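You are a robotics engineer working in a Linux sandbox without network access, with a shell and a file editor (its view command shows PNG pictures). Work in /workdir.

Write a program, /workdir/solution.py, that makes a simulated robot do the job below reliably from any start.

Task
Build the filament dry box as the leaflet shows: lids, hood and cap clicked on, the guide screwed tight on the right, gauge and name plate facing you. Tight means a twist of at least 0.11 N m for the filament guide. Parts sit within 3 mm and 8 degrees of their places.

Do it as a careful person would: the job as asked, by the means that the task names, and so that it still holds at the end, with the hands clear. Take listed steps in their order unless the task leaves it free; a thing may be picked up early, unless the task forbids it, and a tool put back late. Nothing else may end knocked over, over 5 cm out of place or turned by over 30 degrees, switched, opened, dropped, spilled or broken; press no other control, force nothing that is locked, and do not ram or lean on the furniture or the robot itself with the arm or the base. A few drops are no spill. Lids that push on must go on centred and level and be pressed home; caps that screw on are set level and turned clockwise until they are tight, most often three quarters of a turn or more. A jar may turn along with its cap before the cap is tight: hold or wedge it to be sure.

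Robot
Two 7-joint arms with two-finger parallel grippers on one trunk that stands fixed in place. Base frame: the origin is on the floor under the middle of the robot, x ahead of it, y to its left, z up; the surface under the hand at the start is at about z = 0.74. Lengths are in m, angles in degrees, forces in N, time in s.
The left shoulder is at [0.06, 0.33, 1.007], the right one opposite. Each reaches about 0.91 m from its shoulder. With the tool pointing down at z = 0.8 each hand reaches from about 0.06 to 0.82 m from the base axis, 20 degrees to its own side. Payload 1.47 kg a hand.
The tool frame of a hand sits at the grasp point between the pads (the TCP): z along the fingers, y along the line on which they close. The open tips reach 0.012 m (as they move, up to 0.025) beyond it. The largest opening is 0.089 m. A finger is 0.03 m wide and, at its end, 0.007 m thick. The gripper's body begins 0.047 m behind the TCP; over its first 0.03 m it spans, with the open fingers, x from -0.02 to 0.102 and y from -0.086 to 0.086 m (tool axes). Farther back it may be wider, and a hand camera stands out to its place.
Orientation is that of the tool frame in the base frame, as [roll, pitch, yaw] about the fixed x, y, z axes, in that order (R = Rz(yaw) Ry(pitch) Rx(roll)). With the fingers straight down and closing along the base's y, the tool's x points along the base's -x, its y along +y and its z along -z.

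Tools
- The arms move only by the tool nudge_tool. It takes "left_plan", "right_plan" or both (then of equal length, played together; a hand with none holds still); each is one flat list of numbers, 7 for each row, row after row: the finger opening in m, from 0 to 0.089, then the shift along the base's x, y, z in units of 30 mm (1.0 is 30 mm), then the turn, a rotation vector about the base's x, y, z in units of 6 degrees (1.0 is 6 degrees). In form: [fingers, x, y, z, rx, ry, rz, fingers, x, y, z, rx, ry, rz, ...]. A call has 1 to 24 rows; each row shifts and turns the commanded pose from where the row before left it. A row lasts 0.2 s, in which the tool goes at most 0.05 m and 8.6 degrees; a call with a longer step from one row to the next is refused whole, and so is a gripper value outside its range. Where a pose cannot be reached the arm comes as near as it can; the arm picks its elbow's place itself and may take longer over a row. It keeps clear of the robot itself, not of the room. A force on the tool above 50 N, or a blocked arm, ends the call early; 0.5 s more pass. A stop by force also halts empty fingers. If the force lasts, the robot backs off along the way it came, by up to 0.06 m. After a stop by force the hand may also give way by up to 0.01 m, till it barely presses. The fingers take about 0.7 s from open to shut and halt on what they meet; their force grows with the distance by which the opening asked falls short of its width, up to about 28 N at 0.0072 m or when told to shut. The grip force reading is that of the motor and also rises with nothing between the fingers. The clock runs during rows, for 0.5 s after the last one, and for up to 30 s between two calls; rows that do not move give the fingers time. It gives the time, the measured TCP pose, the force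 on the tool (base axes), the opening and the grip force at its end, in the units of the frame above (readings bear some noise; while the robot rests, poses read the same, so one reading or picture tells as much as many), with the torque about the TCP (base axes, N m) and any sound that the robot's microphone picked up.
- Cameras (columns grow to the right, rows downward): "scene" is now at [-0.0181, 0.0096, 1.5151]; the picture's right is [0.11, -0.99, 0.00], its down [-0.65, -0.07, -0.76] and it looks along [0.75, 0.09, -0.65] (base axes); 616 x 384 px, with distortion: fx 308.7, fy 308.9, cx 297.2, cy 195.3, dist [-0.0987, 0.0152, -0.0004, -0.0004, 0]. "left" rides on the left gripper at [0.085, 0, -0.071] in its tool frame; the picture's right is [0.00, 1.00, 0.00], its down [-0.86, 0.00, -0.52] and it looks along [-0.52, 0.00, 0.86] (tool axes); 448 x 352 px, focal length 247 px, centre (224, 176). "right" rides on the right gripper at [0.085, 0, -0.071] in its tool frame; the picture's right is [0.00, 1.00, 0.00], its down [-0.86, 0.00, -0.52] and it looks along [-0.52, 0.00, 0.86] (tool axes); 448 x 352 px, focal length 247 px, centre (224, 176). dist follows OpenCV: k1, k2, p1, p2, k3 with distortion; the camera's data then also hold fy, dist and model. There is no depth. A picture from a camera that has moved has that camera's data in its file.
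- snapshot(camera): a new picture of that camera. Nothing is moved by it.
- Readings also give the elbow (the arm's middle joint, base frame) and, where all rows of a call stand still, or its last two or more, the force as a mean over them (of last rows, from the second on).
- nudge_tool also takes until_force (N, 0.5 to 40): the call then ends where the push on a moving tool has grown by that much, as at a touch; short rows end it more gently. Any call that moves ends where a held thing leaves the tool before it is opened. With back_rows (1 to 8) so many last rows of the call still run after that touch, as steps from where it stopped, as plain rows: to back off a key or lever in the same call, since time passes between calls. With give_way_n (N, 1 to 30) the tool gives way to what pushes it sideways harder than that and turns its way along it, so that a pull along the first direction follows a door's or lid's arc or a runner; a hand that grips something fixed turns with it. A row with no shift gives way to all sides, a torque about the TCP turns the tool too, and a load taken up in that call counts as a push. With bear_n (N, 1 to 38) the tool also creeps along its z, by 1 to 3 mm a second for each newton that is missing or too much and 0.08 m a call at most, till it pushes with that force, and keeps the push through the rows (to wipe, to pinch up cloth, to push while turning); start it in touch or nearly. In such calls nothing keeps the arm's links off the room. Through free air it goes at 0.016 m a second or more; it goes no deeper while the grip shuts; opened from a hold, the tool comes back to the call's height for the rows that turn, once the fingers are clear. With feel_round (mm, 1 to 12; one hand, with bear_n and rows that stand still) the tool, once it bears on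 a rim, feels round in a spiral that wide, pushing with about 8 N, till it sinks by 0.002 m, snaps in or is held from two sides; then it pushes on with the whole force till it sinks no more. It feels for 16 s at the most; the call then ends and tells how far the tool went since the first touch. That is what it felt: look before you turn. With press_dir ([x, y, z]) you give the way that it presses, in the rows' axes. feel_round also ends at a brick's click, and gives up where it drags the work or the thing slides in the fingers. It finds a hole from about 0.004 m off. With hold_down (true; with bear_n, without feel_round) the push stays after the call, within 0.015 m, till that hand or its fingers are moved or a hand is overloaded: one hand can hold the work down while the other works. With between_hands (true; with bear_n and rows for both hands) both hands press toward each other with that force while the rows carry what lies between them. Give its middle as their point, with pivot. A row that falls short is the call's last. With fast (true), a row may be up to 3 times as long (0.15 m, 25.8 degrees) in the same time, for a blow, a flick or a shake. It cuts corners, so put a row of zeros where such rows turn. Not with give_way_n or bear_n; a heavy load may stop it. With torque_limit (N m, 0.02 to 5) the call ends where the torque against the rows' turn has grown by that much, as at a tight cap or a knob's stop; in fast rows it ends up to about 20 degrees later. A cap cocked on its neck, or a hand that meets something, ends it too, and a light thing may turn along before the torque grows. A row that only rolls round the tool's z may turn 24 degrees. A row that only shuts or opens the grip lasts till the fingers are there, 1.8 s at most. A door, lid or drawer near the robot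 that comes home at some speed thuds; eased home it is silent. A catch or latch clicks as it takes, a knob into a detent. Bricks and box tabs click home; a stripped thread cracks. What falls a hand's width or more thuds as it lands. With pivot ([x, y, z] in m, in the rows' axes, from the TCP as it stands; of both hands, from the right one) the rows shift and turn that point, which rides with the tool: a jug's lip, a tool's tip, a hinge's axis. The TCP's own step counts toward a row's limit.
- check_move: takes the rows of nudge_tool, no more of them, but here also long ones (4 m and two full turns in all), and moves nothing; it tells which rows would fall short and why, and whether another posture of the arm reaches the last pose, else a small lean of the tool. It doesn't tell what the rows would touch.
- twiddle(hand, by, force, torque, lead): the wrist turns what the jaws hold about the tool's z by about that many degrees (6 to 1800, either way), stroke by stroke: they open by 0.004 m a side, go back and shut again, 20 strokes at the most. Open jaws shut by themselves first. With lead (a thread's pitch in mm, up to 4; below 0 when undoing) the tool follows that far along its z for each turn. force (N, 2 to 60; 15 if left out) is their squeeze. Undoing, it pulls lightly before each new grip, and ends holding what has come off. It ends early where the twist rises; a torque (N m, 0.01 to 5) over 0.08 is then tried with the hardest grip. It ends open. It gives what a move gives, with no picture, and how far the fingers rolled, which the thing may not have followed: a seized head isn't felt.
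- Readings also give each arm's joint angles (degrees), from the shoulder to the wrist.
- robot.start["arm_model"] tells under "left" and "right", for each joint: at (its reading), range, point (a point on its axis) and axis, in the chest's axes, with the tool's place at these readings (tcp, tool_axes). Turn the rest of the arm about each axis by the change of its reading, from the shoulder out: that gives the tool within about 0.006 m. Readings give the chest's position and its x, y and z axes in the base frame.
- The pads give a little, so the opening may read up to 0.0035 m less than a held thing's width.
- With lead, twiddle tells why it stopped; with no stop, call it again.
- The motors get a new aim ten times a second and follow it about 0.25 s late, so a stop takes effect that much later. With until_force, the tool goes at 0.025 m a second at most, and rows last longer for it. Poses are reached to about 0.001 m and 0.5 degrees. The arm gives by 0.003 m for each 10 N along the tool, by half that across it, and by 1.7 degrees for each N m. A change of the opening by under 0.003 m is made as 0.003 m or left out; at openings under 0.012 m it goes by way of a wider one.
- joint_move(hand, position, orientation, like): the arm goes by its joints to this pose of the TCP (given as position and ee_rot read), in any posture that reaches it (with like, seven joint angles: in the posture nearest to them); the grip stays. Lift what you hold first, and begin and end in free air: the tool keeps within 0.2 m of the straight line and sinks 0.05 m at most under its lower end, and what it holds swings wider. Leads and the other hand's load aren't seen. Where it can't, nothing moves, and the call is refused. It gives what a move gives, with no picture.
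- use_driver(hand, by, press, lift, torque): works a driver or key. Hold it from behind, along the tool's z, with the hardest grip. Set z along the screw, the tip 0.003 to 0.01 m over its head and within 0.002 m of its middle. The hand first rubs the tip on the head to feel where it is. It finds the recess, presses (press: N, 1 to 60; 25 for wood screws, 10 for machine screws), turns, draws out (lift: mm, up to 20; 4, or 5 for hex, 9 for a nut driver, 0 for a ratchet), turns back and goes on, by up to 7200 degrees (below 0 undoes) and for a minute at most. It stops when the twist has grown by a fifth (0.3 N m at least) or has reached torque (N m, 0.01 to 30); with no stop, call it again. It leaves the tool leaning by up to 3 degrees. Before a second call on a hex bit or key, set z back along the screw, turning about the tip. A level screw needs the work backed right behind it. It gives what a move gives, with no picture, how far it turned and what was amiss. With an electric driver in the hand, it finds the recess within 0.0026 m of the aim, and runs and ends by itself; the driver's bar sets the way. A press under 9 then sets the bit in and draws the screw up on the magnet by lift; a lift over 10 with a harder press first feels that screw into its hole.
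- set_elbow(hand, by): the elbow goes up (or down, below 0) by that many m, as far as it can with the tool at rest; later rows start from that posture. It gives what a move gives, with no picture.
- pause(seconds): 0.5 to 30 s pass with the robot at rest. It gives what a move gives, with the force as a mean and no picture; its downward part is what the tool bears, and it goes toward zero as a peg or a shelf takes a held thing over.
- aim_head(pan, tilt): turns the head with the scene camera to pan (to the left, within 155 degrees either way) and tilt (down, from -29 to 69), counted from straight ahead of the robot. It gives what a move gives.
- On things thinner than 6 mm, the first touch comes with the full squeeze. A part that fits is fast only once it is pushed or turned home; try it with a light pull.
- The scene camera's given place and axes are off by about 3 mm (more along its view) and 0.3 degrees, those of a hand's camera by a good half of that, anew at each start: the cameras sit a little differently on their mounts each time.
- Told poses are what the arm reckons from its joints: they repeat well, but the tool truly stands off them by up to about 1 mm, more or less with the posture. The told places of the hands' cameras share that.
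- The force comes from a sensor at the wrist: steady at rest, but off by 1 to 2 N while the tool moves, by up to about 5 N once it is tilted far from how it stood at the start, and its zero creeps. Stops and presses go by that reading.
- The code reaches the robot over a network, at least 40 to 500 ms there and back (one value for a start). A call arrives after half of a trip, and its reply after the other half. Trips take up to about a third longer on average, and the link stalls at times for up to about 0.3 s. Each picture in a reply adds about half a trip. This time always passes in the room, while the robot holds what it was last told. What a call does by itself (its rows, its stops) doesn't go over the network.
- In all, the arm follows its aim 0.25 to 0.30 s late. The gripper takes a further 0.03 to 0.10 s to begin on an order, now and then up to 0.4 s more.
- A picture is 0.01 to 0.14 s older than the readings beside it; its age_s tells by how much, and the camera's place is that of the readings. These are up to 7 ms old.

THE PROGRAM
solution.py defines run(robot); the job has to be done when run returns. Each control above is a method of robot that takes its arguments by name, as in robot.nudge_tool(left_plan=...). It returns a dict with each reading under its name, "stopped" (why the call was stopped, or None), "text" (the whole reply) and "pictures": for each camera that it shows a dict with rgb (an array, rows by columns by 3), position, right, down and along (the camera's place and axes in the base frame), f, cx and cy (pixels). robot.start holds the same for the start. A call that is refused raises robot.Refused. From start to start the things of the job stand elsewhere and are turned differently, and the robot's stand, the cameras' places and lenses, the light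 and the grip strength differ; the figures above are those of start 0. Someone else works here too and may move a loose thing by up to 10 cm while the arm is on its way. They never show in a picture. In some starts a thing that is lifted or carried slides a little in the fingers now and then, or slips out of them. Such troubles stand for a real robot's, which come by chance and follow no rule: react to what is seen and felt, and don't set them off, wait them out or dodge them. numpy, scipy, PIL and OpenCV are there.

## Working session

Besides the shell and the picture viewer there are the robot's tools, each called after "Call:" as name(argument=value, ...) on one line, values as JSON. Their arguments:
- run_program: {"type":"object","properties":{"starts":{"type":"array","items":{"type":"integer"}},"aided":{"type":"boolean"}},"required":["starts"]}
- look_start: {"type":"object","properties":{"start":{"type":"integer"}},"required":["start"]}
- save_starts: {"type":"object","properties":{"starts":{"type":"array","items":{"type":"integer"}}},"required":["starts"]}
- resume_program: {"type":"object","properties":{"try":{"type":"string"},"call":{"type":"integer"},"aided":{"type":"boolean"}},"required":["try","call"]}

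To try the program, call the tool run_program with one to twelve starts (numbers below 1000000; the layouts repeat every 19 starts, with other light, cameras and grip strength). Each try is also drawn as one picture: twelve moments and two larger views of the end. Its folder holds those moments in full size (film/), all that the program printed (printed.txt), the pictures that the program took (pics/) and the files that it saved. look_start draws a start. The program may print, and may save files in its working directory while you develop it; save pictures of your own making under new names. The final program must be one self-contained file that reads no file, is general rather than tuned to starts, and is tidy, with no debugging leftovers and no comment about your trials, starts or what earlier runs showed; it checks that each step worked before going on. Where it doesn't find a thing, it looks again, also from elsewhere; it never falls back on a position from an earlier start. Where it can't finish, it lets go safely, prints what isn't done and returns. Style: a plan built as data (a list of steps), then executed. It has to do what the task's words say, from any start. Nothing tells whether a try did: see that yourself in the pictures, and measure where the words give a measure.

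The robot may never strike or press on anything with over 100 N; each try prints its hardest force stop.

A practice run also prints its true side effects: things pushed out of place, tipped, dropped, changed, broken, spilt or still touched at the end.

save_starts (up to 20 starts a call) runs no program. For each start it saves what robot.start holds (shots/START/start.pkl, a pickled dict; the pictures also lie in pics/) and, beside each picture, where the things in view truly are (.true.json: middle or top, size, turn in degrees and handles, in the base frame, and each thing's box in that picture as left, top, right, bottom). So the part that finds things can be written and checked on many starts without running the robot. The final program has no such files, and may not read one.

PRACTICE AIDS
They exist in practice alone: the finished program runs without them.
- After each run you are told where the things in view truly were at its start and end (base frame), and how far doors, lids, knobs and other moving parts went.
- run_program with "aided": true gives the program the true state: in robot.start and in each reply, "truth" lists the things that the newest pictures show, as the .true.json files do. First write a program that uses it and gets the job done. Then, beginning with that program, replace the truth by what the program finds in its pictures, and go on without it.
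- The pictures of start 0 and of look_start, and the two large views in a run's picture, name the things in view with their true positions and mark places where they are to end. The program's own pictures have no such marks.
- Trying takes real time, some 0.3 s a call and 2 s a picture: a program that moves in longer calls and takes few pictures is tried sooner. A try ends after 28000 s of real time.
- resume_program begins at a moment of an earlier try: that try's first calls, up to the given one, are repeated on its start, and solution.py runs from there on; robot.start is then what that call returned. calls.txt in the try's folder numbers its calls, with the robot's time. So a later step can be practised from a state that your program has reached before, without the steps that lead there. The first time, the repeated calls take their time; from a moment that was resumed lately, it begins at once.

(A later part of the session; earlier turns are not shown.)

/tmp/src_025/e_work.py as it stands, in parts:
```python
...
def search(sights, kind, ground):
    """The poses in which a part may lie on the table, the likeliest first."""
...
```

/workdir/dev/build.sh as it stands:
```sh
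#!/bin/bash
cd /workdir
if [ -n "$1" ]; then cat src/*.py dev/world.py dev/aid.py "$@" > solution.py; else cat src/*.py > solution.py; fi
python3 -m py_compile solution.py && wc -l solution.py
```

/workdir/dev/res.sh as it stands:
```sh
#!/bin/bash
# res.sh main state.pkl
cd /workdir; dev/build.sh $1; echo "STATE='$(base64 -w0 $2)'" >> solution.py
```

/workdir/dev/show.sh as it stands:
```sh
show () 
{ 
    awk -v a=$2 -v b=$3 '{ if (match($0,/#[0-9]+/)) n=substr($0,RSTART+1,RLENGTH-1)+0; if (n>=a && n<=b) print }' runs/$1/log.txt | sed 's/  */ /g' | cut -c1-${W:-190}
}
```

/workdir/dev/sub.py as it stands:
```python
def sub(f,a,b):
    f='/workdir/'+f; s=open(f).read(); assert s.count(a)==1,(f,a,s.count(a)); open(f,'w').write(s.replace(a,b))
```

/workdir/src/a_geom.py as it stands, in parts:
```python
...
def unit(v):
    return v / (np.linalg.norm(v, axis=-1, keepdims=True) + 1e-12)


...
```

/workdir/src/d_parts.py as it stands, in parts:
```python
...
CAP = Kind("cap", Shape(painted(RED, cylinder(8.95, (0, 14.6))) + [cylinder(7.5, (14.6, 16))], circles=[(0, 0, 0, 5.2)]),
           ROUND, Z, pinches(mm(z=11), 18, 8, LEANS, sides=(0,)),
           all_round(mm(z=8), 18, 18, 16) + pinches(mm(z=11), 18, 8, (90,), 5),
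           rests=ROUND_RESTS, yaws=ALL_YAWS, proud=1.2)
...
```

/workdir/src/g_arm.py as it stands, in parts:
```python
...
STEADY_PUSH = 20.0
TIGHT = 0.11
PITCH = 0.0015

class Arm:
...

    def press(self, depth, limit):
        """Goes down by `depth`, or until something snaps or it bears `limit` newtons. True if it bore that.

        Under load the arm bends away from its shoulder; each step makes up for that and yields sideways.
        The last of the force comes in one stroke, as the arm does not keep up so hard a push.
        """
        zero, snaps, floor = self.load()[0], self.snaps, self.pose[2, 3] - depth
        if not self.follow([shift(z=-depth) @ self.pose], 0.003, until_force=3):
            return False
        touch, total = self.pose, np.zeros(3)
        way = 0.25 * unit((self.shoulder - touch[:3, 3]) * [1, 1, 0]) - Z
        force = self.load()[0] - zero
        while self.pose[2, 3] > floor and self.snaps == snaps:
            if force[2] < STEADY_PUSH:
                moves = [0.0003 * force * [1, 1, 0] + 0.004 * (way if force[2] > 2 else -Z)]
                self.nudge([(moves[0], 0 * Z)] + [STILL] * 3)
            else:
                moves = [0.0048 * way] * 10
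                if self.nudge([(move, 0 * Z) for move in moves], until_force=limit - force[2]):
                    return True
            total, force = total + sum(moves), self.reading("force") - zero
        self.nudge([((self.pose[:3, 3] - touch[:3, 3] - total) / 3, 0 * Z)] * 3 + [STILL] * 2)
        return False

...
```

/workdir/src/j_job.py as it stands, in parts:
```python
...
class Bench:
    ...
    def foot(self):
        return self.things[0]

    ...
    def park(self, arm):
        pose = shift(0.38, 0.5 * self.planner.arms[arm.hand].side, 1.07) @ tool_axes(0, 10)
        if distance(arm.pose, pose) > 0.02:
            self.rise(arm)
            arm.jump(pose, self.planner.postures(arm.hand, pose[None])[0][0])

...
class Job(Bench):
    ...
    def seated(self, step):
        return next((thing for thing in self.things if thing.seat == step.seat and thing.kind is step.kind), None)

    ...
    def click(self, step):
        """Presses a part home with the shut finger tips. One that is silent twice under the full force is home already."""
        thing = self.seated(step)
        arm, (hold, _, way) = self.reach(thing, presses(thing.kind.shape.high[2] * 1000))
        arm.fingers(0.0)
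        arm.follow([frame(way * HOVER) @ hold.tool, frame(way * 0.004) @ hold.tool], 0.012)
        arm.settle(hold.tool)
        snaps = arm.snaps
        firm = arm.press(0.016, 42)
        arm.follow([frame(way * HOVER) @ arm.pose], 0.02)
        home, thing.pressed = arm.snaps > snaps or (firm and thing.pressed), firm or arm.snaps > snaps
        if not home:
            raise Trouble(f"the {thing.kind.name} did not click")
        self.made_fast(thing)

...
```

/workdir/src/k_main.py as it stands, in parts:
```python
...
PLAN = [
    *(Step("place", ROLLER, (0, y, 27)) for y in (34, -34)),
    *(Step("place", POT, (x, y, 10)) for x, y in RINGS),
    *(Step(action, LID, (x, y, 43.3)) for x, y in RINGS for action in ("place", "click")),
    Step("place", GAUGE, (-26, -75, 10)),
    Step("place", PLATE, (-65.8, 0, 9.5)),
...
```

View /tmp/s.png

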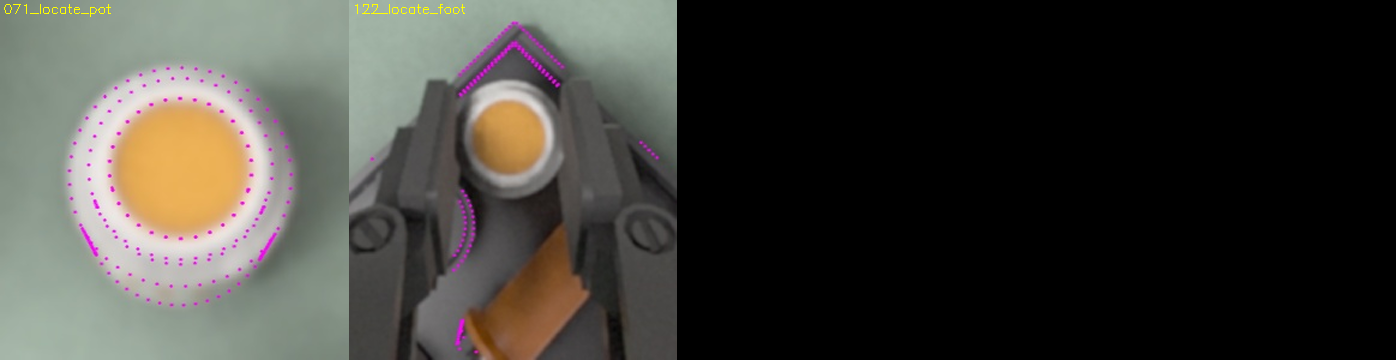

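```bash
cd /workdir; for f in runs/*/log.txt; do awk -v f=$f '/^==/{s=$2" "$3} /HEARD.*pop/{print f, s, $1, $9,$10,$11,$12,$13}' $f; done | cut -c1-120; ls runs/026*/exam*.jpg runs/02[789]*/exam*.jpg 2>/dev/null | xargs -n1 basename | tr '\n' ' '; grep -h "found" runs/*/log.txt | grep -E "tilt (1[0-9][0-9]|[6-9][0-9])/" | grep -v -E "hood|roller|spool" | cut -c1-120 | head -30
```

```text
runs/025_start65/log.txt screw guide #533 ] F [0.1, 1.5, -0.2]
runs/025_start70/log.txt click cap #667 F [2.0, 1.2, 24.1] M
runs/027_start85/log.txt click cap #682 F [0.5, -0.5, 25.1] M
runs/030_start101/log.txt click cap #628 967.1] F [-1.4, -0.9, 3.6]
runs/030_start105/log.txt click cap #702 F [-1.6, -1.0, 3.5] M
runs/030_start108/log.txt screw guide #589 F [-0.3, 1.5, 0.4] M
runs/030_start112/log.txt click cap #751 F [-1.5, -1.0, 3.4] M
runs/030_start77/log.txt click cap #638 968.8] F [-1.4, -0.2, 2.8]
runs/030_start97/log.txt click cap #632 F [-1.8, 0.2, 2.5] M
exam_042_lid.jpg exam_059_cap.jpg exam_075_pot.jpg exam_092_guid.jpg exam_126_guid.jpg exam_143_name.jpg exam_178_name.jpg exam_213_name.jpg exam_248_name.jpg exam_283_name.jpg exam_319_name.jpg exam_335_gaug.jpg exam_367_gaug.jpg exam_192_pot.jpg exam_299_pot.jpg exam_403_pot.jpg exam_510_pot.jpg exam_520_pot.jpg exam_672_cap.jpg  #126 found guide m0 [ 492.  -213.3  753. ] err [-0.  -0.3  0. ] tilt 90/90
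 #367 found gauge m0 [434.5 -54.3 861.9] err [ 97.5 147.7 854.9] tilt 90/11 yaw -148.1
 #398 found guide m0 [ 490.9 -213.3  753. ] err [-1.1 -0.3  0. ] tilt 90/90
 #398 found gauge m0 [ 900.4 -115.4  756. ] err [563.4  86.6 749. ] tilt 90/0 yaw 61.8
 #721 found cap m0 [ 594.7 -101.4  749. ] err [ 0.7 -0.4 -0. ] tilt 90/90
 #738 found cap m0 [ 594.8 -101.8  749. ] err [ 0.8 -0.8 -0. ] tilt 90/90
 #828 found cap m0 [595.6 -98.9 749. ] err [ 0.6 -0.9 -0. ] tilt 90/90
 #847 found cap m0 [595.2 -99.6 749. ] err [ 0.2 -1.6 -0. ] tilt 90/90
 #925 found cap m0 [595.2 -98.1 749. ] err [ 0.2 -1.1 -0. ] tilt 90/90
 #942 found cap m0 [595.6 -98.5 749. ] err [ 0.6 -1.5 -0. ] tilt 90/90
 #1024 found cap m0 [595.8 -97.7 749. ] err [ 0.8 -0.7 -0. ] tilt 90/90
 #1038 found cap m0 [596.2 -97.9 749. ] err [ 1.2 -0.9 -0. ] tilt 90/90
 #1128 found cap m0 [ 595.6 -104.   749. ] err [ 0.6 -1.  -0. ] tilt 90/90
 #1142 found cap m0 [ 595.8 -104.7  749. ] err [ 0.8 -1.7 -0. ] tilt 90/90
 #1220 found cap m0 [595.8 -98.4 749. ] err [ 0.8 -1.4 -0. ] tilt 90/90
 #1234 found cap m0 [596.2 -98.4 749. ] err [ 1.2 -1.4 -0. ] tilt 90/90
```

```bash
cd /workdir; . dev/show.sh; W=150 show 030_start101 620 634; W=150 show 030_start77 632 644;  W=150 show 027_start85 676 688; tail -8 runs/030_start101/calls.txt | cut -c1-260; ls runs/030_start101 | grep -v -E "pkl|jpg"
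```

```text
 #620 pause r t1076 p [ 668.7 -120.2 971.7] F [0.5, -0.3, 0.2] M [0.02, 0.05, 0.01] g 0.0 22.5 q [15 25 5 87 -3 56 6]
 #621 nudge r t1078 p [ 669.1 -120.4 967.8] F [0.4, -0.3, 0.6] M [0.02, 0.02, 0.01] g 0.0 22.2 STOP q [15 25 5 87 -3 56 6]
 #622 pause r t1079 p [ 669. -120.4 967.8] F [0.2, -0.3, 0.2] M [0.02, 0.0, 0.01] g 0.0 22.0 q [15 25 5 87 -3 56 6]
 #623 nudge r t1080 p [ 669. -120.2 967.6] F [0.3, -0.5, 4.4] M [0.01, 0.04, 0.01] g 0.0 22.1 q [15 25 5 87 -3 56 6]
 #624 nudge r t1082 p [ 668.4 -120.3 967.4] F [1.0, 0.1, 8.2] M [0.0, 0.08, 0.01] g 0.0 21.6 q [15 25 5 88 -3 55 6]
 #625 nudge r t1083 p [ 668.4 -120.4 967.3] F [0.3, -0.1, 12.2] M [-0.03, 0.13, 0.0] g 0.0 22.0 q [15 24 5 88 -3 54 6]
 #626 nudge r t1085 p [ 668.4 -120.2 967.2] F [0.2, -0.6, 16.2] M [-0.01, 0.16, 0.01] g 0.0 21.8 q [15 24 5 89 -3 54 6]
 #627 nudge r t1086 p [ 668.3 -120.3 967.1] F [0.6, -0.1, 20.5] M [-0.03, 0.2, 0.01] g 0.0 22.3 q [15 24 5 89 -3 54 6]
 #628 nudge r t1088 p [ 668.3 -120.8 967.1] F [-1.4, -0.9, 3.6] M [-0.02, 0.09, 0.01] g 0.0 21.5 STOP HEARD snap, pop q [15 23 5 91 -4 51 6]
 #629 nudge r t1090 p [ 655.1 -124.1 1028.9] F [0.3, -0.4, 0.1] M [0.05, 0.02, 0.0] g 0.0 22.7 q [15 18 5 88 -3 59 6]
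 #630 nudge r t1091 p [ 655.1 -124.1 1028.9] F [0.3, -0.4, 0.1] M [0.04, 0.03, 0.0] g 0.0099 0.2 q [15 18 5 88 -3 59 6]
 #631 nudge r t1092 p [ 655.2 -124.3 1049.6] F [0.3, -0.2, -0.1] M [0.0, 0.02, 0.0] g 0.0099 0.2 q [15 18 6 84 -3 62 6]
 #632 joint r t1094 p [ 379.2 -500.3 1069.9] F [0.3, -0.2, 0.1] M [0.02, 0.02, 0.0] g 0.0099 0.0 q [-27 -30 -3 131 4 71 -31]
LEFT []
 #632 nudge r t1276 p [ 811.3 -172.7 969.7] F [0.0, -0.3, 7.1] M [0.01, 0.02, -0.02] g 0.0 21.7 q [ 6 41 9 71 -6 38 0]
 #633 nudge r t1278 p [ 810.4 -172.9 969.7] F [0.8, 0.3, 10.0] M [0.03, 0.01, -0.02] g 0.0 22.2 q [ 6 40 9 72 -6 38 0]
 #634 nudge r t1279 p [ 810.3 -173. 969.6] F [0.0, 0.2, 13.5] M [0.0, 0.04, -0.03] g 0.0 21.6 q [ 6 40 9 72 -6 37 0]
 #635 nudge r t1281 p [ 809.9 -173. 969.5] F [0.8, 0.0, 17.0] M [0.02, 0.03, -0.01] g 0.0 21.9 q [ 6 40 9 73 -6 36 0]
 #636 nudge r t1283 p [ 809.6 -172.8 969.3] F [1.4, -0.1, 20.1] M [0.03, 0.0, -0.01] g 0.0 22.2 q [ 6 40 9 74 -7 35 0]
 #637 nudge r t1284 p [ 809.6 -172.9 969.2] F [0.4, 0.4, 23.6] M [0.02, 0.03, -0.02] g 0.0 22.1 q [ 5 40 9 74 -7 35 0]
 #638 nudge r t1287 p [ 809.2 -172.8 968.8] F [-1.4, -0.2, 2.8] M [0.02, 0.08, -0.02] g 0.0 21.6 STOP HEARD snap, pop q [ 5 38 8 78 -7 30 1]
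 #639 nudge r t1289 p [ 777.9 -181.4 1022.9] F [0.0, 0.0, 0.3] M [0.01, 0.02, -0.03] g 0.0 21.9 q [ 4 28 10 84 -5 34 0]
 #640 nudge r t1291 p [ 778.2 -181.5 1024. ] F [0.1, 0.0, 0.3] M [0.0, 0.03, -0.03] g 0.01 0.0 q [ 4 28 10 84 -5 34 0]
 #641 nudge r t1292 p [ 778.2 -180.7 1048.7] F [0.0, 0.1, 0.5] M [0.0, 0.04, -0.03] g 0.01 0.0 q [ 4 28 10 81 -5 38 0]
 #642 joint r t1295 p [ 379.3 -500.7 1068.6] F [-0.3, 0.0, 0.1] M [0.02, -0.03, -0.02] g 0.01 0.1 q [-28 -30 -3 131 4 71 -31]
LEFT []
 #676 nudge r t1288 p [665.5 -21.3 969.2] F [-1.1, -1.3, 5.1] M [0.05, 0.08, 0.01] g 0.0 22.1 q [18 27 11 87 -6 46 0]
 #677 nudge r t1290 p [665.4 -21.4 969. ] F [-0.8, -0.9, 8.8] M [0.06, 0.09, 0.02] g 0.0 21.8 q [18 27 11 88 -6 45 0]
 #678 nudge r t1292 p [665.3 -21.4 968.9] F [-0.7, -1.0, 12.2] M [0.03, 0.07, 0.01] g 0.0 22.5 q [18 27 11 88 -6 45 0]
 #679 nudge r t1293 p [664.7 -22. 968.8] F [0.4, -0.3, 15.9] M [0.07, 0.03, 0.01] g 0.0 22.4 q [18 26 11 89 -6 44 0]
 #680 nudge r t1295 p [664.4 -22.1 968.7] F [0.5, -0.6, 19.6] M [0.05, 0.09, 0.01] g 0.0 21.7 q [18 26 11 90 -6 43 0]
 #681 nudge r t1296 p [664.4 -22.1 968.6] F [-0.2, -0.8, 22.5] M [0.0, 0.12, 0.0] g 0.0 21.9 q [18 26 11 90 -6 43 0]
 #682 nudge r t1298 p [664.2 -22. 967.7] F [0.5, -0.5, 25.1] M [0.02, 0.1, 0.0] g 0.0 22.2 HEARD snap, pop q [18 26 11 90 -6 42 0]
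 #683 nudge r t1300 p [663.7 -21.9 968.1] F [0.2, 0.5, 2.8] M [0.11, 0.04, 0.02] g 0.0 21.6 q [18 27 11 88 -5 46 0]
 #684 nudge r t1302 p [ 644.9 -33.2 1028.7] F [0.1, -0.5, 0.4] M [0.06, -0.01, 0.0] g 0.0 22.3 q [17 20 12 87 -4 52 -1]
 #685 nudge r t1303 p [ 645. -33.2 1028.6] F [0.0, -0.6, 0.5] M [0.07, -0.01, 0.01] g 0.0099 0.0 q [17 20 12 87 -4 52 -1]
 #686 nudge r t1304 p [ 644.7 -33.3 1045.8] F [0.2, -0.7, 0.2] M [0.1, 0.0, 0.02] g 0.0099 0.0 q [17 20 12 85 -4 55 -1]
 #687 joint r t1306 p [ 379.8 -500. 1070.3] F [0.2, -0.1, 0.2] M [0.03, 0.0, -0.02] g 0.0099 0.1 q [-28 -30 -3 130 4 71 -31]
LEFT []
625 1083.2 s nudge_tool
626 1084.7 s nudge_tool
627 1086.1 s nudge_tool
628 1088.1 s nudge_tool
629 1089.9 s nudge_tool
630 1091.2 s nudge_tool
631 1092.1 s nudge_tool
632 1094.1 s joint_move
calls.txt
film
film.png
log.txt
pics
printed.txt
solution.py
```

```bash
cd /workdir; ls runs/030_start101/state_6*; cat > dev/m_pop.py <<'E'
STATE_N=632
def main(job):
    job.survey=None
    def z():
        t=job.robot.snapshot(camera='scene')['truth']; print('TRUTH',[(x['name'],x['centre'],x['tilt'],x['foot_top_z']) for x in t if any(k in x['name'] for k in('hood','cap','guide'))])
    z()
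    for step in (PLAN[-5],PLAN[-1],PLAN[-5]):
        th=job.seated(step); th.fast=th.pressed=False
        try: job.click(step)
        except Trouble as t: print(t)
        job.park(job.arms['right']); job.park(job.arms['left']); z()
E
dev/res.sh dev/m_pop.py $(ls runs/030_start101/state_6* | tail -1)
```

```text
runs/030_start101/state_613.pkl
2094 solution.py
```

Call:
resume_program(try="030_start101", call=632, aided=true)

```text
start 101: the program ran to its end; ended at 1187 s after 63 calls; force stops 0; side effects: none; picture: runs/031_start101/film.png
truly, at the start (base frame, m): spool roller middle [0.489, 0.006, 0.763], turned -96.0 degrees; spool roller middle [0.481, -0.063, 0.763], turned -96.0 degrees; silica gel pot middle [0.552, 0.265, 0.76], turned -161.0 degrees; silica gel pot middle [0.831, 0.059, 0.76], turned 22.0 degrees; silica gel pot middle [0.574, 0.11, 0.76], turned -20.0 degrees; humidity gauge middle [0.464, -0.172, 0.756], turned -168.0 degrees; name plate middle [0.51, -0.135, 0.752], turned 171.0 degrees; sample spool middle [0.662, 0.2, 0.806], turned -87.0 degrees; gel pot lid middle [0.517, 0.091, 0.745], turned 104.0 degrees; gel pot lid middle [0.579, 0.198, 0.745], turned -173.0 degrees; gel pot lid middle [0.486, 0.296, 0.745], turned -152.0 degrees; clear hood middle [0.729, -0.308, 0.789], turned 159.0 degrees; filament guide middle [0.537, -0.191, 0.755], turned 107.0 degrees; dust cap middle [0.535, -0.274, 0.748], turned 13.0 degrees; roller holder middle [0.485, -0.028, 0.751], turned -96.0 degrees; spool holder middle [0.662, 0.2, 0.753], turned -87.0 degrees
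truly, at the end (base frame, m): spool roller middle [0.659, -0.017, 0.767], turned -90.0 degrees; spool roller middle [0.659, -0.086, 0.767], turned -90.0 degrees; silica gel pot middle [0.638, 0.026, 0.77], turned 154.0 degrees; silica gel pot middle [0.681, -0.128, 0.77], turned 6.0 degrees; silica gel pot middle [0.682, 0.026, 0.77], turned -34.0 degrees; humidity gauge middle [0.633, -0.126, 0.766], turned -90.0 degrees; name plate middle [0.594, -0.051, 0.762], turned -90.0 degrees; sample spool middle [0.659, -0.051, 0.827], turned -90.0 degrees; gel pot lid middle [0.682, 0.026, 0.79], turned 89.0 degrees; gel pot lid middle [0.681, -0.128, 0.79], turned 126.0 degrees; gel pot lid middle [0.638, 0.026, 0.79], turned 177.0 degrees; clear hood middle [0.66, -0.051, 0.836], turned -90.0 degrees; filament guide middle [0.659, -0.123, 0.917], turned 121.0 degrees; dust cap middle [0.659, -0.123, 0.932], turned 28.0 degrees
```

```bash
cd /workdir; grep -E "TRUTH|HEARD|^==|did not|STOP|locate" runs/031_start101/log.txt | cut -c1-260
```

```text
TRUTH [('clear hood', [0.66, -0.051, 0.836], 0, [0.75, 0.922]), ('filament guide', [0.659, -0.123, 0.917], 0, [0.902, 0.932]), ('dust cap', [0.659, -0.123, 0.931], 0, [0.923, 0.94])]
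== click hood 634 1095.4 cpu 1
 #637 locate hood moved [ 0.1 -0.3  0. ] [ 0.   0.  -0.1] s0.73/0.78 L0.24 err [-0.7 -0.9 -0. ] tilt 0/0 yaw -0.4 
   #642 nudge r t1108 p [664.2 -49.5 950.2] F [0.2, -0.3, 0.6] M [0.0, 0.04, 0.01] g 0.0 20.4 STOP  q [23 25  2 93  2 42 -6]
   #649 nudge r t1118 p [663.7 -49.6 950.2] F [-0.3, -0.9, 23.3] M [-0.07, 0.16, 0.02] g 0.0 22.1  HEARD snap q [23 24  1 95  2 39 -6]
TRUTH [('clear hood', [0.66, -0.051, 0.836], 0, [0.75, 0.922]), ('filament guide', [0.659, -0.123, 0.917], 0, [0.902, 0.932]), ('dust cap', [0.659, -0.123, 0.932], 0, [0.923, 0.94])]
== click cap 655 1126.9 cpu 2
 #658 locate cap moved [ 0.2 -0.1  0. ] [0. 0. 0.] s0.70/1.00 L0.68 err [-0.1 -0.3  1.1] tilt 0/0 
   #663 nudge r t1140 p [ 664.7 -121.5  967.9] F [0.4, -0.2, 0.5] M [0.01, 0.04, 0.01] g 0.0 22.4 STOP  q [19 19  0 99 -3 42  6]
   #670 nudge r t1151 p [ 664.7 -121.9  968.2] F [-1.1, -0.6, 3.8] M [-0.03, 0.12, 0.01] g 0.0 21.9 STOP HEARD pop q [ 19  18   0 102  -3  37   6]
the cap did not click
TRUTH [('clear hood', [0.66, -0.051, 0.836], 0, [0.75, 0.922]), ('filament guide', [0.659, -0.123, 0.917], 0, [0.902, 0.932]), ('dust cap', [0.659, -0.123, 0.931], 0, [0.923, 0.94])]
== click hood 675 1157.4 cpu 2
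 #678 locate hood moved [-0.1  0.5  0. ] [0.  0.  0.1] s0.75/0.78 L0.24 err [-0.8 -0.3 -0. ] tilt 0/0 yaw -0.3 
   #683 nudge r t1170 p [663.8 -48.6 950. ] F [0.3, -0.2, 0.5] M [-0.01, 0.07, 0.02] g 0.0 22.4 STOP  q [24 25  1 93  2 42 -6]
   #690 nudge r t1181 p [663.3 -48.9 950. ] F [0.5, 0.2, 22.8] M [-0.02, 0.14, 0.02] g 0.0 22.0  HEARD snap q [24 24  1 95  2 39 -6]
TRUTH [('clear hood', [0.66, -0.051, 0.836], 0, [0.75, 0.922]), ('filament guide', [0.659, -0.123, 0.917], 0, [0.902, 0.932]), ('dust cap', [0.659, -0.123, 0.932], 0, [0.923, 0.94])]
```

```bash
cd /workdir; cat > /tmp/p1.py <<'E'
import glob,re
for f in sorted(glob.glob('/workdir/runs/02[3-9]*/log.txt')+glob.glob('/workdir/runs/030*/log.txt')):
    step=None; out={}
    for l in open(f):
        if l.startswith('=='): step=' '.join(l.split()[1:3]); prev=None; continue
        m=re.search(r'F \[(.*?)\]',l)
        if step in('click hood','click cap') and m:
            F=[float(x) for x in m.group(1).split(',')]
            if 'HEARD' in l: out.setdefault(step,[]).append(f"{prev[2]:.0f}->{'stroke' if 'STOP' in l else round(F[2])} (Fxy {prev[0]:.0f},{prev[1]:.0f}) "+re.search(r'HEARD (.*) q',l).group(1))
            prev=F
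    if out: print(f[14:-8],out.get('click hood'),'|',out.get('click cap'))
E
python3 /tmp/p1.py; . dev/show.sh; W=140 show 031_start101 663 671
```

```text
023_start0 None | ['18->21 (Fxy 1,-0) snap']
024_start44 ['20->23 (Fxy 0,-0) snap'] | ['11->14 (Fxy -1,-1) snap']
025_start57 ['26->29 (Fxy -0,-1) snap'] | ['16->19 (Fxy -1,-1) snap']
025_start58 ['23->25 (Fxy -0,-0) snap'] | ['19->23 (Fxy 1,-0) snap']
025_start60 ['21->24 (Fxy 1,0) snap'] | ['17->19 (Fxy 1,0) snap']
025_start62 ['25->27 (Fxy -1,1) snap'] | ['11->14 (Fxy 0,0) snap']
025_start64 ['25->28 (Fxy -1,0) snap'] | ['7->10 (Fxy 0,0) snap']
025_start65 ['20->23 (Fxy -0,0) snap'] | ['18->22 (Fxy 2,-2) snap']
025_start67 ['19->21 (Fxy 1,-0) snap'] | ['10->13 (Fxy 2,0) snap']
025_start68 ['24->28 (Fxy 1,-1) snap'] | None
025_start69 ['26->28 (Fxy 0,-0) snap'] | None
025_start70 ['23->25 (Fxy -1,-1) snap'] | ['21->24 (Fxy 2,-0) snap, pop']
025_start71 ['23->26 (Fxy 1,0) snap'] | ['10->12 (Fxy 0,0) snap']
027_start76 ['23->27 (Fxy 0,0) snap'] | ['13->16 (Fxy 1,-0) snap']
027_start77 ['26->1 (Fxy 0,0) snap'] | None
027_start78 ['30->4 (Fxy -0,0) snap'] | None
027_start80 ['28->0 (Fxy 0,0) snap'] | None
027_start84 ['20->24 (Fxy -0,0) snap'] | ['15->18 (Fxy -2,0) snap']
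027_start85 ['25->28 (Fxy -0,0) snap'] | ['22->25 (Fxy -0,-1) snap, pop']
027_start87 ['26->28 (Fxy 1,-0) snap'] | None
027_start91 ['19->22 (Fxy -0,-1) snap'] | ['22->26 (Fxy 0,-0) snap']
027_start92 ['16->19 (Fxy 0,0) snap'] | ['12->15 (Fxy 0,0) snap']
027_start93 ['24->26 (Fxy 1,-2) snap'] | None
027_start94 ['20->23 (Fxy 0,-1) snap'] | ['16->17 (Fxy -1,2) snap']
028_start78 ['22->29 (Fxy -1,0) snap'] | None
029_start78 ['23->stroke (Fxy -1,0) snap'] | None
030_start100 ['21->stroke (Fxy 1,1) snap'] | ['12->14 (Fxy 0,0) snap']
030_start101 ['20->23 (Fxy 0,-1) snap'] | ['20->stroke (Fxy 1,-0) snap, pop']
030_start102 ['20->stroke (Fxy -0,0) snap'] | ['12->15 (Fxy -0,-0) snap']
030_start105 ['22->stroke (Fxy -0,-0) snap'] | ['23->stroke (Fxy -0,-0) snap, pop']
030_start106 ['18->20 (Fxy -2,-1) snap'] | ['19->21 (Fxy -0,1) snap']
030_start107 ['22->stroke (Fxy 0,-0) snap'] | ['18->20 (Fxy 0,0) snap']
030_start108 ['20->stroke (Fxy 0,-1) snap', '22->stroke (Fxy -0,0) snap'] | ['18->21 (Fxy -1,-0) snap']
030_start112 ['21->stroke (Fxy 0,-0) snap'] | ['22->stroke (Fxy 0,0) snap, pop']
030_start77 ['22->stroke (Fxy -0,0) snap'] | ['24->stroke (Fxy 0,0) snap, pop']
030_start80 ['20->stroke (Fxy 0,0) snap'] | ['16->18 (Fxy 0,0) snap']
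030_start97 ['22->stroke (Fxy -1,1) snap'] | ['21->stroke (Fxy -1,0) snap, pop']
030_start98 ['22->stroke (Fxy 1,0) snap'] | None
 #663 nudge r t1140 p [ 664.7 -121.5 967.9] F [0.4, -0.2, 0.5] M [0.01, 0.04, 0.01] g 0.0 22.4 STOP q [19 19 0 99 -3 42 6]
 #664 pause r t1141 p [ 664.7 -121.5 967.9] F [0.4, -0.2, 0.3] M [0.02, 0.04, 0.02] g 0.0 20.6 q [19 19 0 99 -3 42 6]
 #665 nudge r t1143 p [ 665.1 -121.4 967.7] F [-1.2, -0.7, 4.8] M [-0.03, 0.1, 0.01] g 0.0 21.6 q [19 19 0 99 -2 42 6]
 #666 nudge r t1144 p [ 664.8 -121.6 967.6] F [0.8, 0.3, 7.9] M [0.0, 0.05, 0.01] g 0.0 22.0 q [ 19 19 0 100 -2 41 6]
 #667 nudge r t1146 p [ 664.6 -121.6 967.6] F [1.9, 0.4, 12.0] M [-0.01, 0.03, 0.01] g 0.0 21.6 q [ 19 19 0 100 -2 40 6]
 #668 nudge r t1147 p [ 664.6 -121.6 967.4] F [0.1, -0.3, 16.4] M [-0.04, 0.1, 0.01] g 0.0 21.3 q [ 19 19 0 100 -2 40 6]
 #669 nudge r t1149 p [ 664.5 -121.6 967.4] F [-0.2, -0.8, 20.5] M [-0.07, 0.16, 0.02] g 0.0 21.9 q [ 19 18 0 101 -2 40 6]
 #670 nudge r t1151 p [ 664.7 -121.9 968.2] F [-1.1, -0.6, 3.8] M [-0.03, 0.12, 0.01] g 0.0 21.9 STOP HEARD pop q [ 19 18 0 102 -3 37 6]
 #671 nudge r t1152 p [ 643.1 -127.9 1027.2] F [0.5, 0.0, -0.1] M [-0.01, 0.05, 0.01] g 0.0 20.1 q [ 19 11 1 102 -2 45 6]
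the cap did not click
```

```bash
cd /workdir; tail -2 runs/031_start101/calls.txt; ls runs/031_start101/state*; python3 - <<'E'
exec(open('/workdir/dev/sub.py').read())
sub('src/g_arm.py','''    def press(self, depth, limit):
        """Goes down by `depth`, or until something snaps or it bears `limit` newtons. True if it bore that.

        Under load the arm bends away from its shoulder; each step makes up for that and yields sideways.
''','''    def press(self, depth, limit, slant):
        """Goes down by `depth`, or until something snaps or it bears `limit` newtons. True if it bore that.

        It pushes sideways by the level vector `slant` for each newton downward, and yields to other side forces.
        Under load the arm bends away from its shoulder; each step makes up for that.
''')
sub('src/g_arm.py','''[1, 1, 0]) - Z
''','''[1, 1, 0]) + slant - Z
''')
sub('src/g_arm.py','moves = [0.0003 * force * [1, 1, 0] + 0.004','moves = [0.0003 * (force * [1, 1, 0] + force[2] * slant) + 0.004')
sub('src/j_job.py','firm = arm.press(0.016, 42)','firm = arm.press(0.016, 42, SLANT * (thing.kind is CAP) * unit((self.foot.T[:3, 3] - thing.centre) * [1, 1, 0]))')
sub('src/g_arm.py','TIGHT = 0.11\n','SLANT = 0.25\nTIGHT = 0.11\n')
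E
cat > dev/m_pop.py <<'E'
STATE_N=695
def main(job):
    global SLANT,STEADY_PUSH
    job.survey=None; job.seated(PLAN[-5]).fast=True
    for SLANT,STEADY_PUSH in ((0.25,26),(0.12,26),(0.0,27)):
        print('SLANT',SLANT); pops=sum(a.pops for a in job.arms.values())
        try: job.click(PLAN[-1])
        except Trouble as t: print(t)
        if sum(a.pops for a in job.arms.values())>pops and SLANT: job.click(PLAN[-5])
E
dev/res.sh dev/m_pop.py $(ls runs/031_start101/state_6* | tail -1)
```

```text
694 1187.2 s joint_move
695 1187.3 s snapshot
runs/031_start101/state_634.pkl
runs/031_start101/state_655.pkl
runs/031_start101/state_675.pkl
2094 solution.py
```

Call:
resume_program(try="031_start101", call=695, aided=true)

```text
start 101: the program ran to its end; ended at 1294 s after 73 calls; force stops 0; side effects: none; picture: runs/032_start101/film.png
truly, at the start (base frame, m): spool roller middle [0.489, 0.006, 0.763], turned -96.0 degrees; spool roller middle [0.481, -0.063, 0.763], turned -96.0 degrees; silica gel pot middle [0.552, 0.265, 0.76], turned -161.0 degrees; silica gel pot middle [0.831, 0.059, 0.76], turned 22.0 degrees; silica gel pot middle [0.574, 0.11, 0.76], turned -20.0 degrees; humidity gauge middle [0.464, -0.172, 0.756], turned -168.0 degrees; name plate middle [0.51, -0.135, 0.752], turned 171.0 degrees; sample spool middle [0.662, 0.2, 0.806], turned -87.0 degrees; gel pot lid middle [0.517, 0.091, 0.745], turned 104.0 degrees; gel pot lid middle [0.579, 0.198, 0.745], turned -173.0 degrees; gel pot lid middle [0.486, 0.296, 0.745], turned -152.0 degrees; clear hood middle [0.729, -0.308, 0.789], turned 159.0 degrees; filament guide middle [0.537, -0.191, 0.755], turned 107.0 degrees; dust cap middle [0.535, -0.274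, 0.748], turned 13.0 degrees; roller holder middle [0.485, -0.028, 0.751], turned -96.0 degrees; spool holder middle [0.662, 0.2, 0.753], turned -87.0 degrees
truly, at the end (base frame, m): silica gel pot middle [0.638, 0.026, 0.77], turned 154.0 degrees; silica gel pot middle [0.681, -0.128, 0.77], turned 6.0 degrees; humidity gauge middle [0.633, -0.126, 0.766], turned -90.0 degrees; name plate middle [0.594, -0.051, 0.762], turned -90.0 degrees; sample spool middle [0.659, -0.051, 0.827], turned -90.0 degrees; gel pot lid middle [0.682, 0.026, 0.79], turned 89.0 degrees; gel pot lid middle [0.681, -0.128, 0.79], turned 126.0 degrees; gel pot lid middle [0.638, 0.026, 0.79], turned 177.0 degrees; clear hood middle [0.66, -0.051, 0.836], turned -90.0 degrees; filament guide middle [0.659, -0.123, 0.917], turned 121.0 degrees; dust cap middle [0.659, -0.123, 0.931], turned 27.0 degrees; dry box foot middle [0.65, -0.051, 0.756], turned -90.0 degrees; roller holder middle [0.485, -0.028, 0.751], turned -96.0 degrees; dry box leaflet middle [0.983, -0.017, 0.873], turned -93.0 degrees; spool holder middle [0.662, 0.2, 0.753], turned -87.0 degrees
```

```bash
cd /workdir; grep -E "SLANT|F \[|did not|^==" runs/032_start101/log.txt | sed -E 's/ q \[.*//; s/ +/ /g' | awk '/SLANT|==|did/ || /g 0.0 /' | cut -c1-130
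```

```text
SLANT 0.25
== click cap 696 1188.5 cpu 0
 #697 joint r t1190 p [ 643. -125.9 1050.8] F [0.7, -0.1, -0.3] M [0.0, 0.05, 0.01] g 0.0 23.1 
 #700 nudge r t1194 p [ 643.1 -129.2 1034.8] F [0.5, 0.0, -0.1] M [-0.01, 0.03, 0.01] g 0.0 20.6 
 #701 nudge r t1196 p [ 663.7 -122.1 976.4] F [0.5, 0.0, -0.1] M [-0.02, 0.05, 0.01] g 0.0 20.4 
 #702 nudge r t1198 p [ 663.6 -121.8 972.4] F [0.6, -0.1, 0.2] M [0.0, 0.06, 0.02] g 0.0 20.1 
 #703 nudge r t1199 p [ 664.9 -121.9 973.5] F [0.6, -0.1, -0.1] M [-0.01, 0.05, 0.01] g 0.0 19.9 
 #704 pause r t1200 p [ 664.9 -121.9 973.6] F [0.6, -0.1, -0.1] M [-0.01, 0.06, 0.01] g 0.0 20.6 
 #705 nudge r t1202 p [ 665. -122.9 967.7] F [0.1, -0.1, 0.6] M [-0.03, 0.05, 0.02] g 0.0 22.6 STOP 
 #706 pause r t1203 p [ 665.1 -122.8 967.7] F [0.4, -0.1, 0.0] M [-0.02, 0.04, 0.02] g 0.0 20.0 
 #707 nudge r t1204 p [ 665.3 -122.7 967.5] F [-1.3, -0.7, 4.6] M [-0.04, 0.11, 0.02] g 0.0 21.9 
 #708 nudge r t1206 p [ 665. -122.7 967.5] F [0.3, -1.9, 8.5] M [-0.06, 0.08, 0.04] g 0.0 22.1 
 #709 nudge r t1207 p [ 664.9 -122.7 967.4] F [0.6, -3.0, 12.8] M [-0.13, 0.1, 0.05] g 0.0 22.2 
 #710 nudge r t1208 p [ 664.8 -122.7 967.3] F [0.8, -3.6, 16.7] M [-0.12, 0.12, 0.06] g 0.0 22.0 
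 #711 nudge r t1210 p [ 664.8 -122.7 967.2] F [-1.8, -5.3, 21.4] M [-0.2, 0.21, 0.05] g 0.0 22.1 
 #712 nudge r t1212 p [ 664.6 -122.6 967.2] F [-0.6, -6.7, 25.2] M [-0.23, 0.19, 0.07] g 0.0 22.2 
 #713 nudge r t1213 p [ 664.5 -122.6 967.2] F [-0.3, -8.0, 29.4] M [-0.27, 0.22, 0.08] g 0.0 21.6 
 #714 nudge r t1215 p [ 664.6 -122.4 967.9] F [-1.1, -0.8, 2.8] M [-0.02, 0.12, 0.03] g 0.0 21.0 STOP 
 #715 nudge r t1216 p [ 643.1 -128.1 1027.5] F [0.7, 0.0, 0.0] M [-0.02, 0.06, 0.01] g 0.0 20.4 
SLANT 0.12
 #716 pause r t1218 p [ 643.1 -128.1 1027.4] F [0.6, 0.1, 0.1] M [-0.03, 0.05, 0.01] g 0.0 20.7 
== click cap 716 1217.6 cpu 1
 #719 nudge r t1221 p [ 643.1 -127.8 1033.3] F [0.6, -0.2, 0.1] M [0.02, 0.06, 0.02] g 0.0 22.7 
 #720 nudge r t1224 p [ 663.1 -122.3 974.9] F [0.5, -0.1, 0.2] M [0.0, 0.05, 0.02] g 0.0 22.9 
 #721 nudge r t1225 p [ 664.2 -121.2 972.1] F [0.6, -0.1, -0.1] M [0.0, 0.05, 0.02] g 0.0 22.5 
 #722 pause r t1226 p [ 664.2 -121.2 972.1] F [0.6, -0.1, -0.1] M [0.0, 0.06, 0.02] g 0.0 22.5 
 #723 nudge r t1227 p [ 664.8 -121.4 967.7] F [0.7, -0.1, 0.5] M [0.0, 0.06, 0.03] g 0.0 22.5 STOP 
 #724 pause r t1228 p [ 664.7 -121.4 967.7] F [0.5, -0.1, 0.3] M [0.0, 0.04, 0.02] g 0.0 22.1 
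 #725 nudge r t1230 p [ 664.8 -121.3 967.5] F [-1.3, -0.7, 4.6] M [-0.03, 0.11, 0.01] g 0.0 22.2 
 #726 nudge r t1231 p [ 664.5 -121.4 967.5] F [1.0, -0.6, 8.3] M [-0.04, 0.08, 0.02] g 0.0 22.7 
 #727 nudge r t1233 p [ 664.6 -121.4 967.4] F [-0.6, -1.3, 12.8] M [-0.05, 0.14, 0.02] g 0.0 22.3 
 #728 nudge r t1234 p [ 664.3 -121.4 967.3] F [1.1, -1.4, 16.3] M [-0.06, 0.09, 0.03] g 0.0 22.4 
 #729 nudge r t1236 p [ 664.3 -121.4 967.2] F [-1.1, -3.3, 20.9] M [-0.11, 0.18, 0.05] g 0.0 21.9 
 #730 nudge r t1237 p [ 664. -121.4 967.3] F [1.1, -3.3, 24.8] M [-0.11, 0.15, 0.06] g 0.0 22.4 
 #731 nudge r t1239 p [ 664. -121.4 967.2] F [-0.8, -4.0, 29.3] M [-0.14, 0.2, 0.06] g 0.0 22.2 
 #732 nudge r t1240 p [ 664.5 -121.3 968.1] F [-1.2, -0.8, 3.7] M [-0.05, 0.11, 0.01] g 0.0 22.3 STOP HEARD pop
 #733 nudge r t1242 p [ 642.6 -126.6 1027.4] F [0.4, 0.1, 0.0] M [-0.04, 0.03, 0.0] g 0.0 22.9 
 #734 pause r t1243 p [ 642.6 -126.7 1027.2] F [0.4, 0.0, 0.1] M [-0.02, 0.03, 0.01] g 0.0 22.4 
== click hood 734 1243.4 cpu 1
 #737 nudge r t1247 p [ 644.9 -60.1 1015.7] F [0.3, -0.1, 0.2] M [0.0, 0.02, 0.01] g 0.0 21.8 
 #738 nudge r t1250 p [663. -49.1 956.9] F [0.4, 0.1, 0.2] M [-0.04, 0.04, 0.01] g 0.0 21.7 
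 #739 nudge r t1251 p [664.3 -48.9 953.9] F [0.4, 0.0, 0.1] M [-0.02, 0.02, 0.01] g 0.0 22.2 
 #740 pause r t1252 p [664.3 -48.9 954. ] F [0.3, 0.0, 0.1] M [-0.02, 0.01, 0.01] g 0.0 22.3 
 #741 nudge r t1254 p [664.3 -49. 950. ] F [0.4, -0.2, 0.4] M [-0.02, 0.05, 0.02] g 0.0 21.5 STOP 
 #742 pause r t1255 p [664.4 -48.9 950.1] F [0.4, -0.1, 0.1] M [0.0, 0.03, 0.02] g 0.0 22.1 
 #743 nudge r t1256 p [664.6 -48.8 950. ] F [-1.1, -0.9, 4.4] M [-0.05, 0.11, 0.03] g 0.0 22.2 
 #744 nudge r t1258 p [664.5 -48.9 950. ] F [-1.6, -0.7, 8.3] M [-0.04, 0.12, 0.02] g 0.0 21.9 
 #745 nudge r t1259 p [664.4 -48.9 950. ] F [1.9, 1.1, 11.0] M [-0.01, 0.03, 0.07] g 0.0 22.1 
 #746 nudge r t1261 p [664.4 -48.9 949.9] F [-0.2, 0.1, 15.5] M [-0.05, 0.13, 0.05] g 0.0 22.7 
 #747 nudge r t1262 p [664.2 -49. 949.9] F [-0.2, -0.4, 19.5] M [-0.06, 0.15, 0.08] g 0.0 22.0 
 #748 nudge r t1264 p [664. -49.1 950. ] F [-0.4, -0.7, 23.3] M [-0.1, 0.15, 0.0] g 0.0 22.4 HEARD snap
 #749 nudge r t1266 p [664.3 -49. 950. ] F [0.6, 0.0, 0.5] M [-0.01, 0.04, 0.01] g 0.0 21.5 
 #750 nudge r t1268 p [ 645.1 -59.5 1011.5] F [0.3, -0.1, 0.0] M [-0.01, 0.01, 0.02] g 0.0 21.8 
SLANT 0.0
 #751 pause r t1269 p [ 645.1 -59.5 1011.3] F [0.2, 0.0, 0.1] M [-0.02, 0.01, 0.02] g 0.0 21.7 
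== click cap 751 1268.7 cpu 2
 #754 nudge r t1273 p [ 655. -125.2 1034.1] F [0.2, 0.0, 0.1] M [-0.03, -0.01, 0.01] g 0.0 22.3 
 #755 nudge r t1275 p [ 666.3 -119.3 975. ] F [0.2, 0.0, 0.2] M [-0.02, 0.01, 0.01] g 0.0 22.8 
 #756 nudge r t1276 p [ 667. -118.3 970.6] F [0.3, -0.1, 0.3] M [-0.02, 0.03, 0.02] g 0.0 22.2 
 #757 pause r t1278 p [ 667. -118.3 970.7] F [0.2, -0.2, 0.2] M [0.0, 0.01, 0.02] g 0.0 22.3 
 #758 nudge r t1279 p [ 667. -118.2 966.8] F [0.1, -0.2, 0.8] M [-0.01, 0.02, 0.02] g 0.0 22.2 STOP 
 #759 pause r t1280 p [ 667.1 -118.2 966.8] F [0.0, -0.2, 0.5] M [-0.01, 0.02, 0.01] g 0.0 22.7 
 #760 nudge r t1282 p [ 667.2 -118.1 966.7] F [-1.6, -0.7, 5.0] M [-0.07, 0.11, 0.01] g 0.0 22.5 
 #761 nudge r t1283 p [ 666.8 -118.1 966.6] F [1.3, -0.1, 8.3] M [-0.09, 0.04, 0.04] g 0.0 21.4 
 #762 nudge r t1284 p [ 666.9 -118.1 966.5] F [-0.1, 0.2, 12.7] M [-0.09, 0.11, 0.02] g 0.0 21.4 
 #763 nudge r t1286 p [ 666.7 -118.1 966.4] F [-0.1, -0.1, 16.5] M [-0.12, 0.14, 0.02] g 0.0 22.3 
 #764 nudge r t1287 p [ 666.6 -118.2 966.4] F [-0.1, -0.4, 20.7] M [-0.16, 0.19, 0.03] g 0.0 21.8 
 #765 nudge r t1289 p [ 666.5 -118.5 966.4] F [0.6, 0.4, 24.8] M [-0.14, 0.19, 0.02] g 0.0 21.7 
 #766 nudge r t1290 p [ 666.3 -118.4 966.3] F [0.9, 0.1, 28.7] M [-0.14, 0.19, 0.03] g 0.0 22.5 HEARD pop
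 #767 nudge r t1292 p [ 666.7 -118.4 967. ] F [-1.6, -0.5, 3.2] M [-0.05, 0.05, 0.0] g 0.0 22.1 STOP 
 #768 nudge r t1294 p [ 655.3 -124.9 1029. ] F [0.1, 0.0, -0.1] M [-0.02, -0.01, 0.01] g 0.0 22.9 
```

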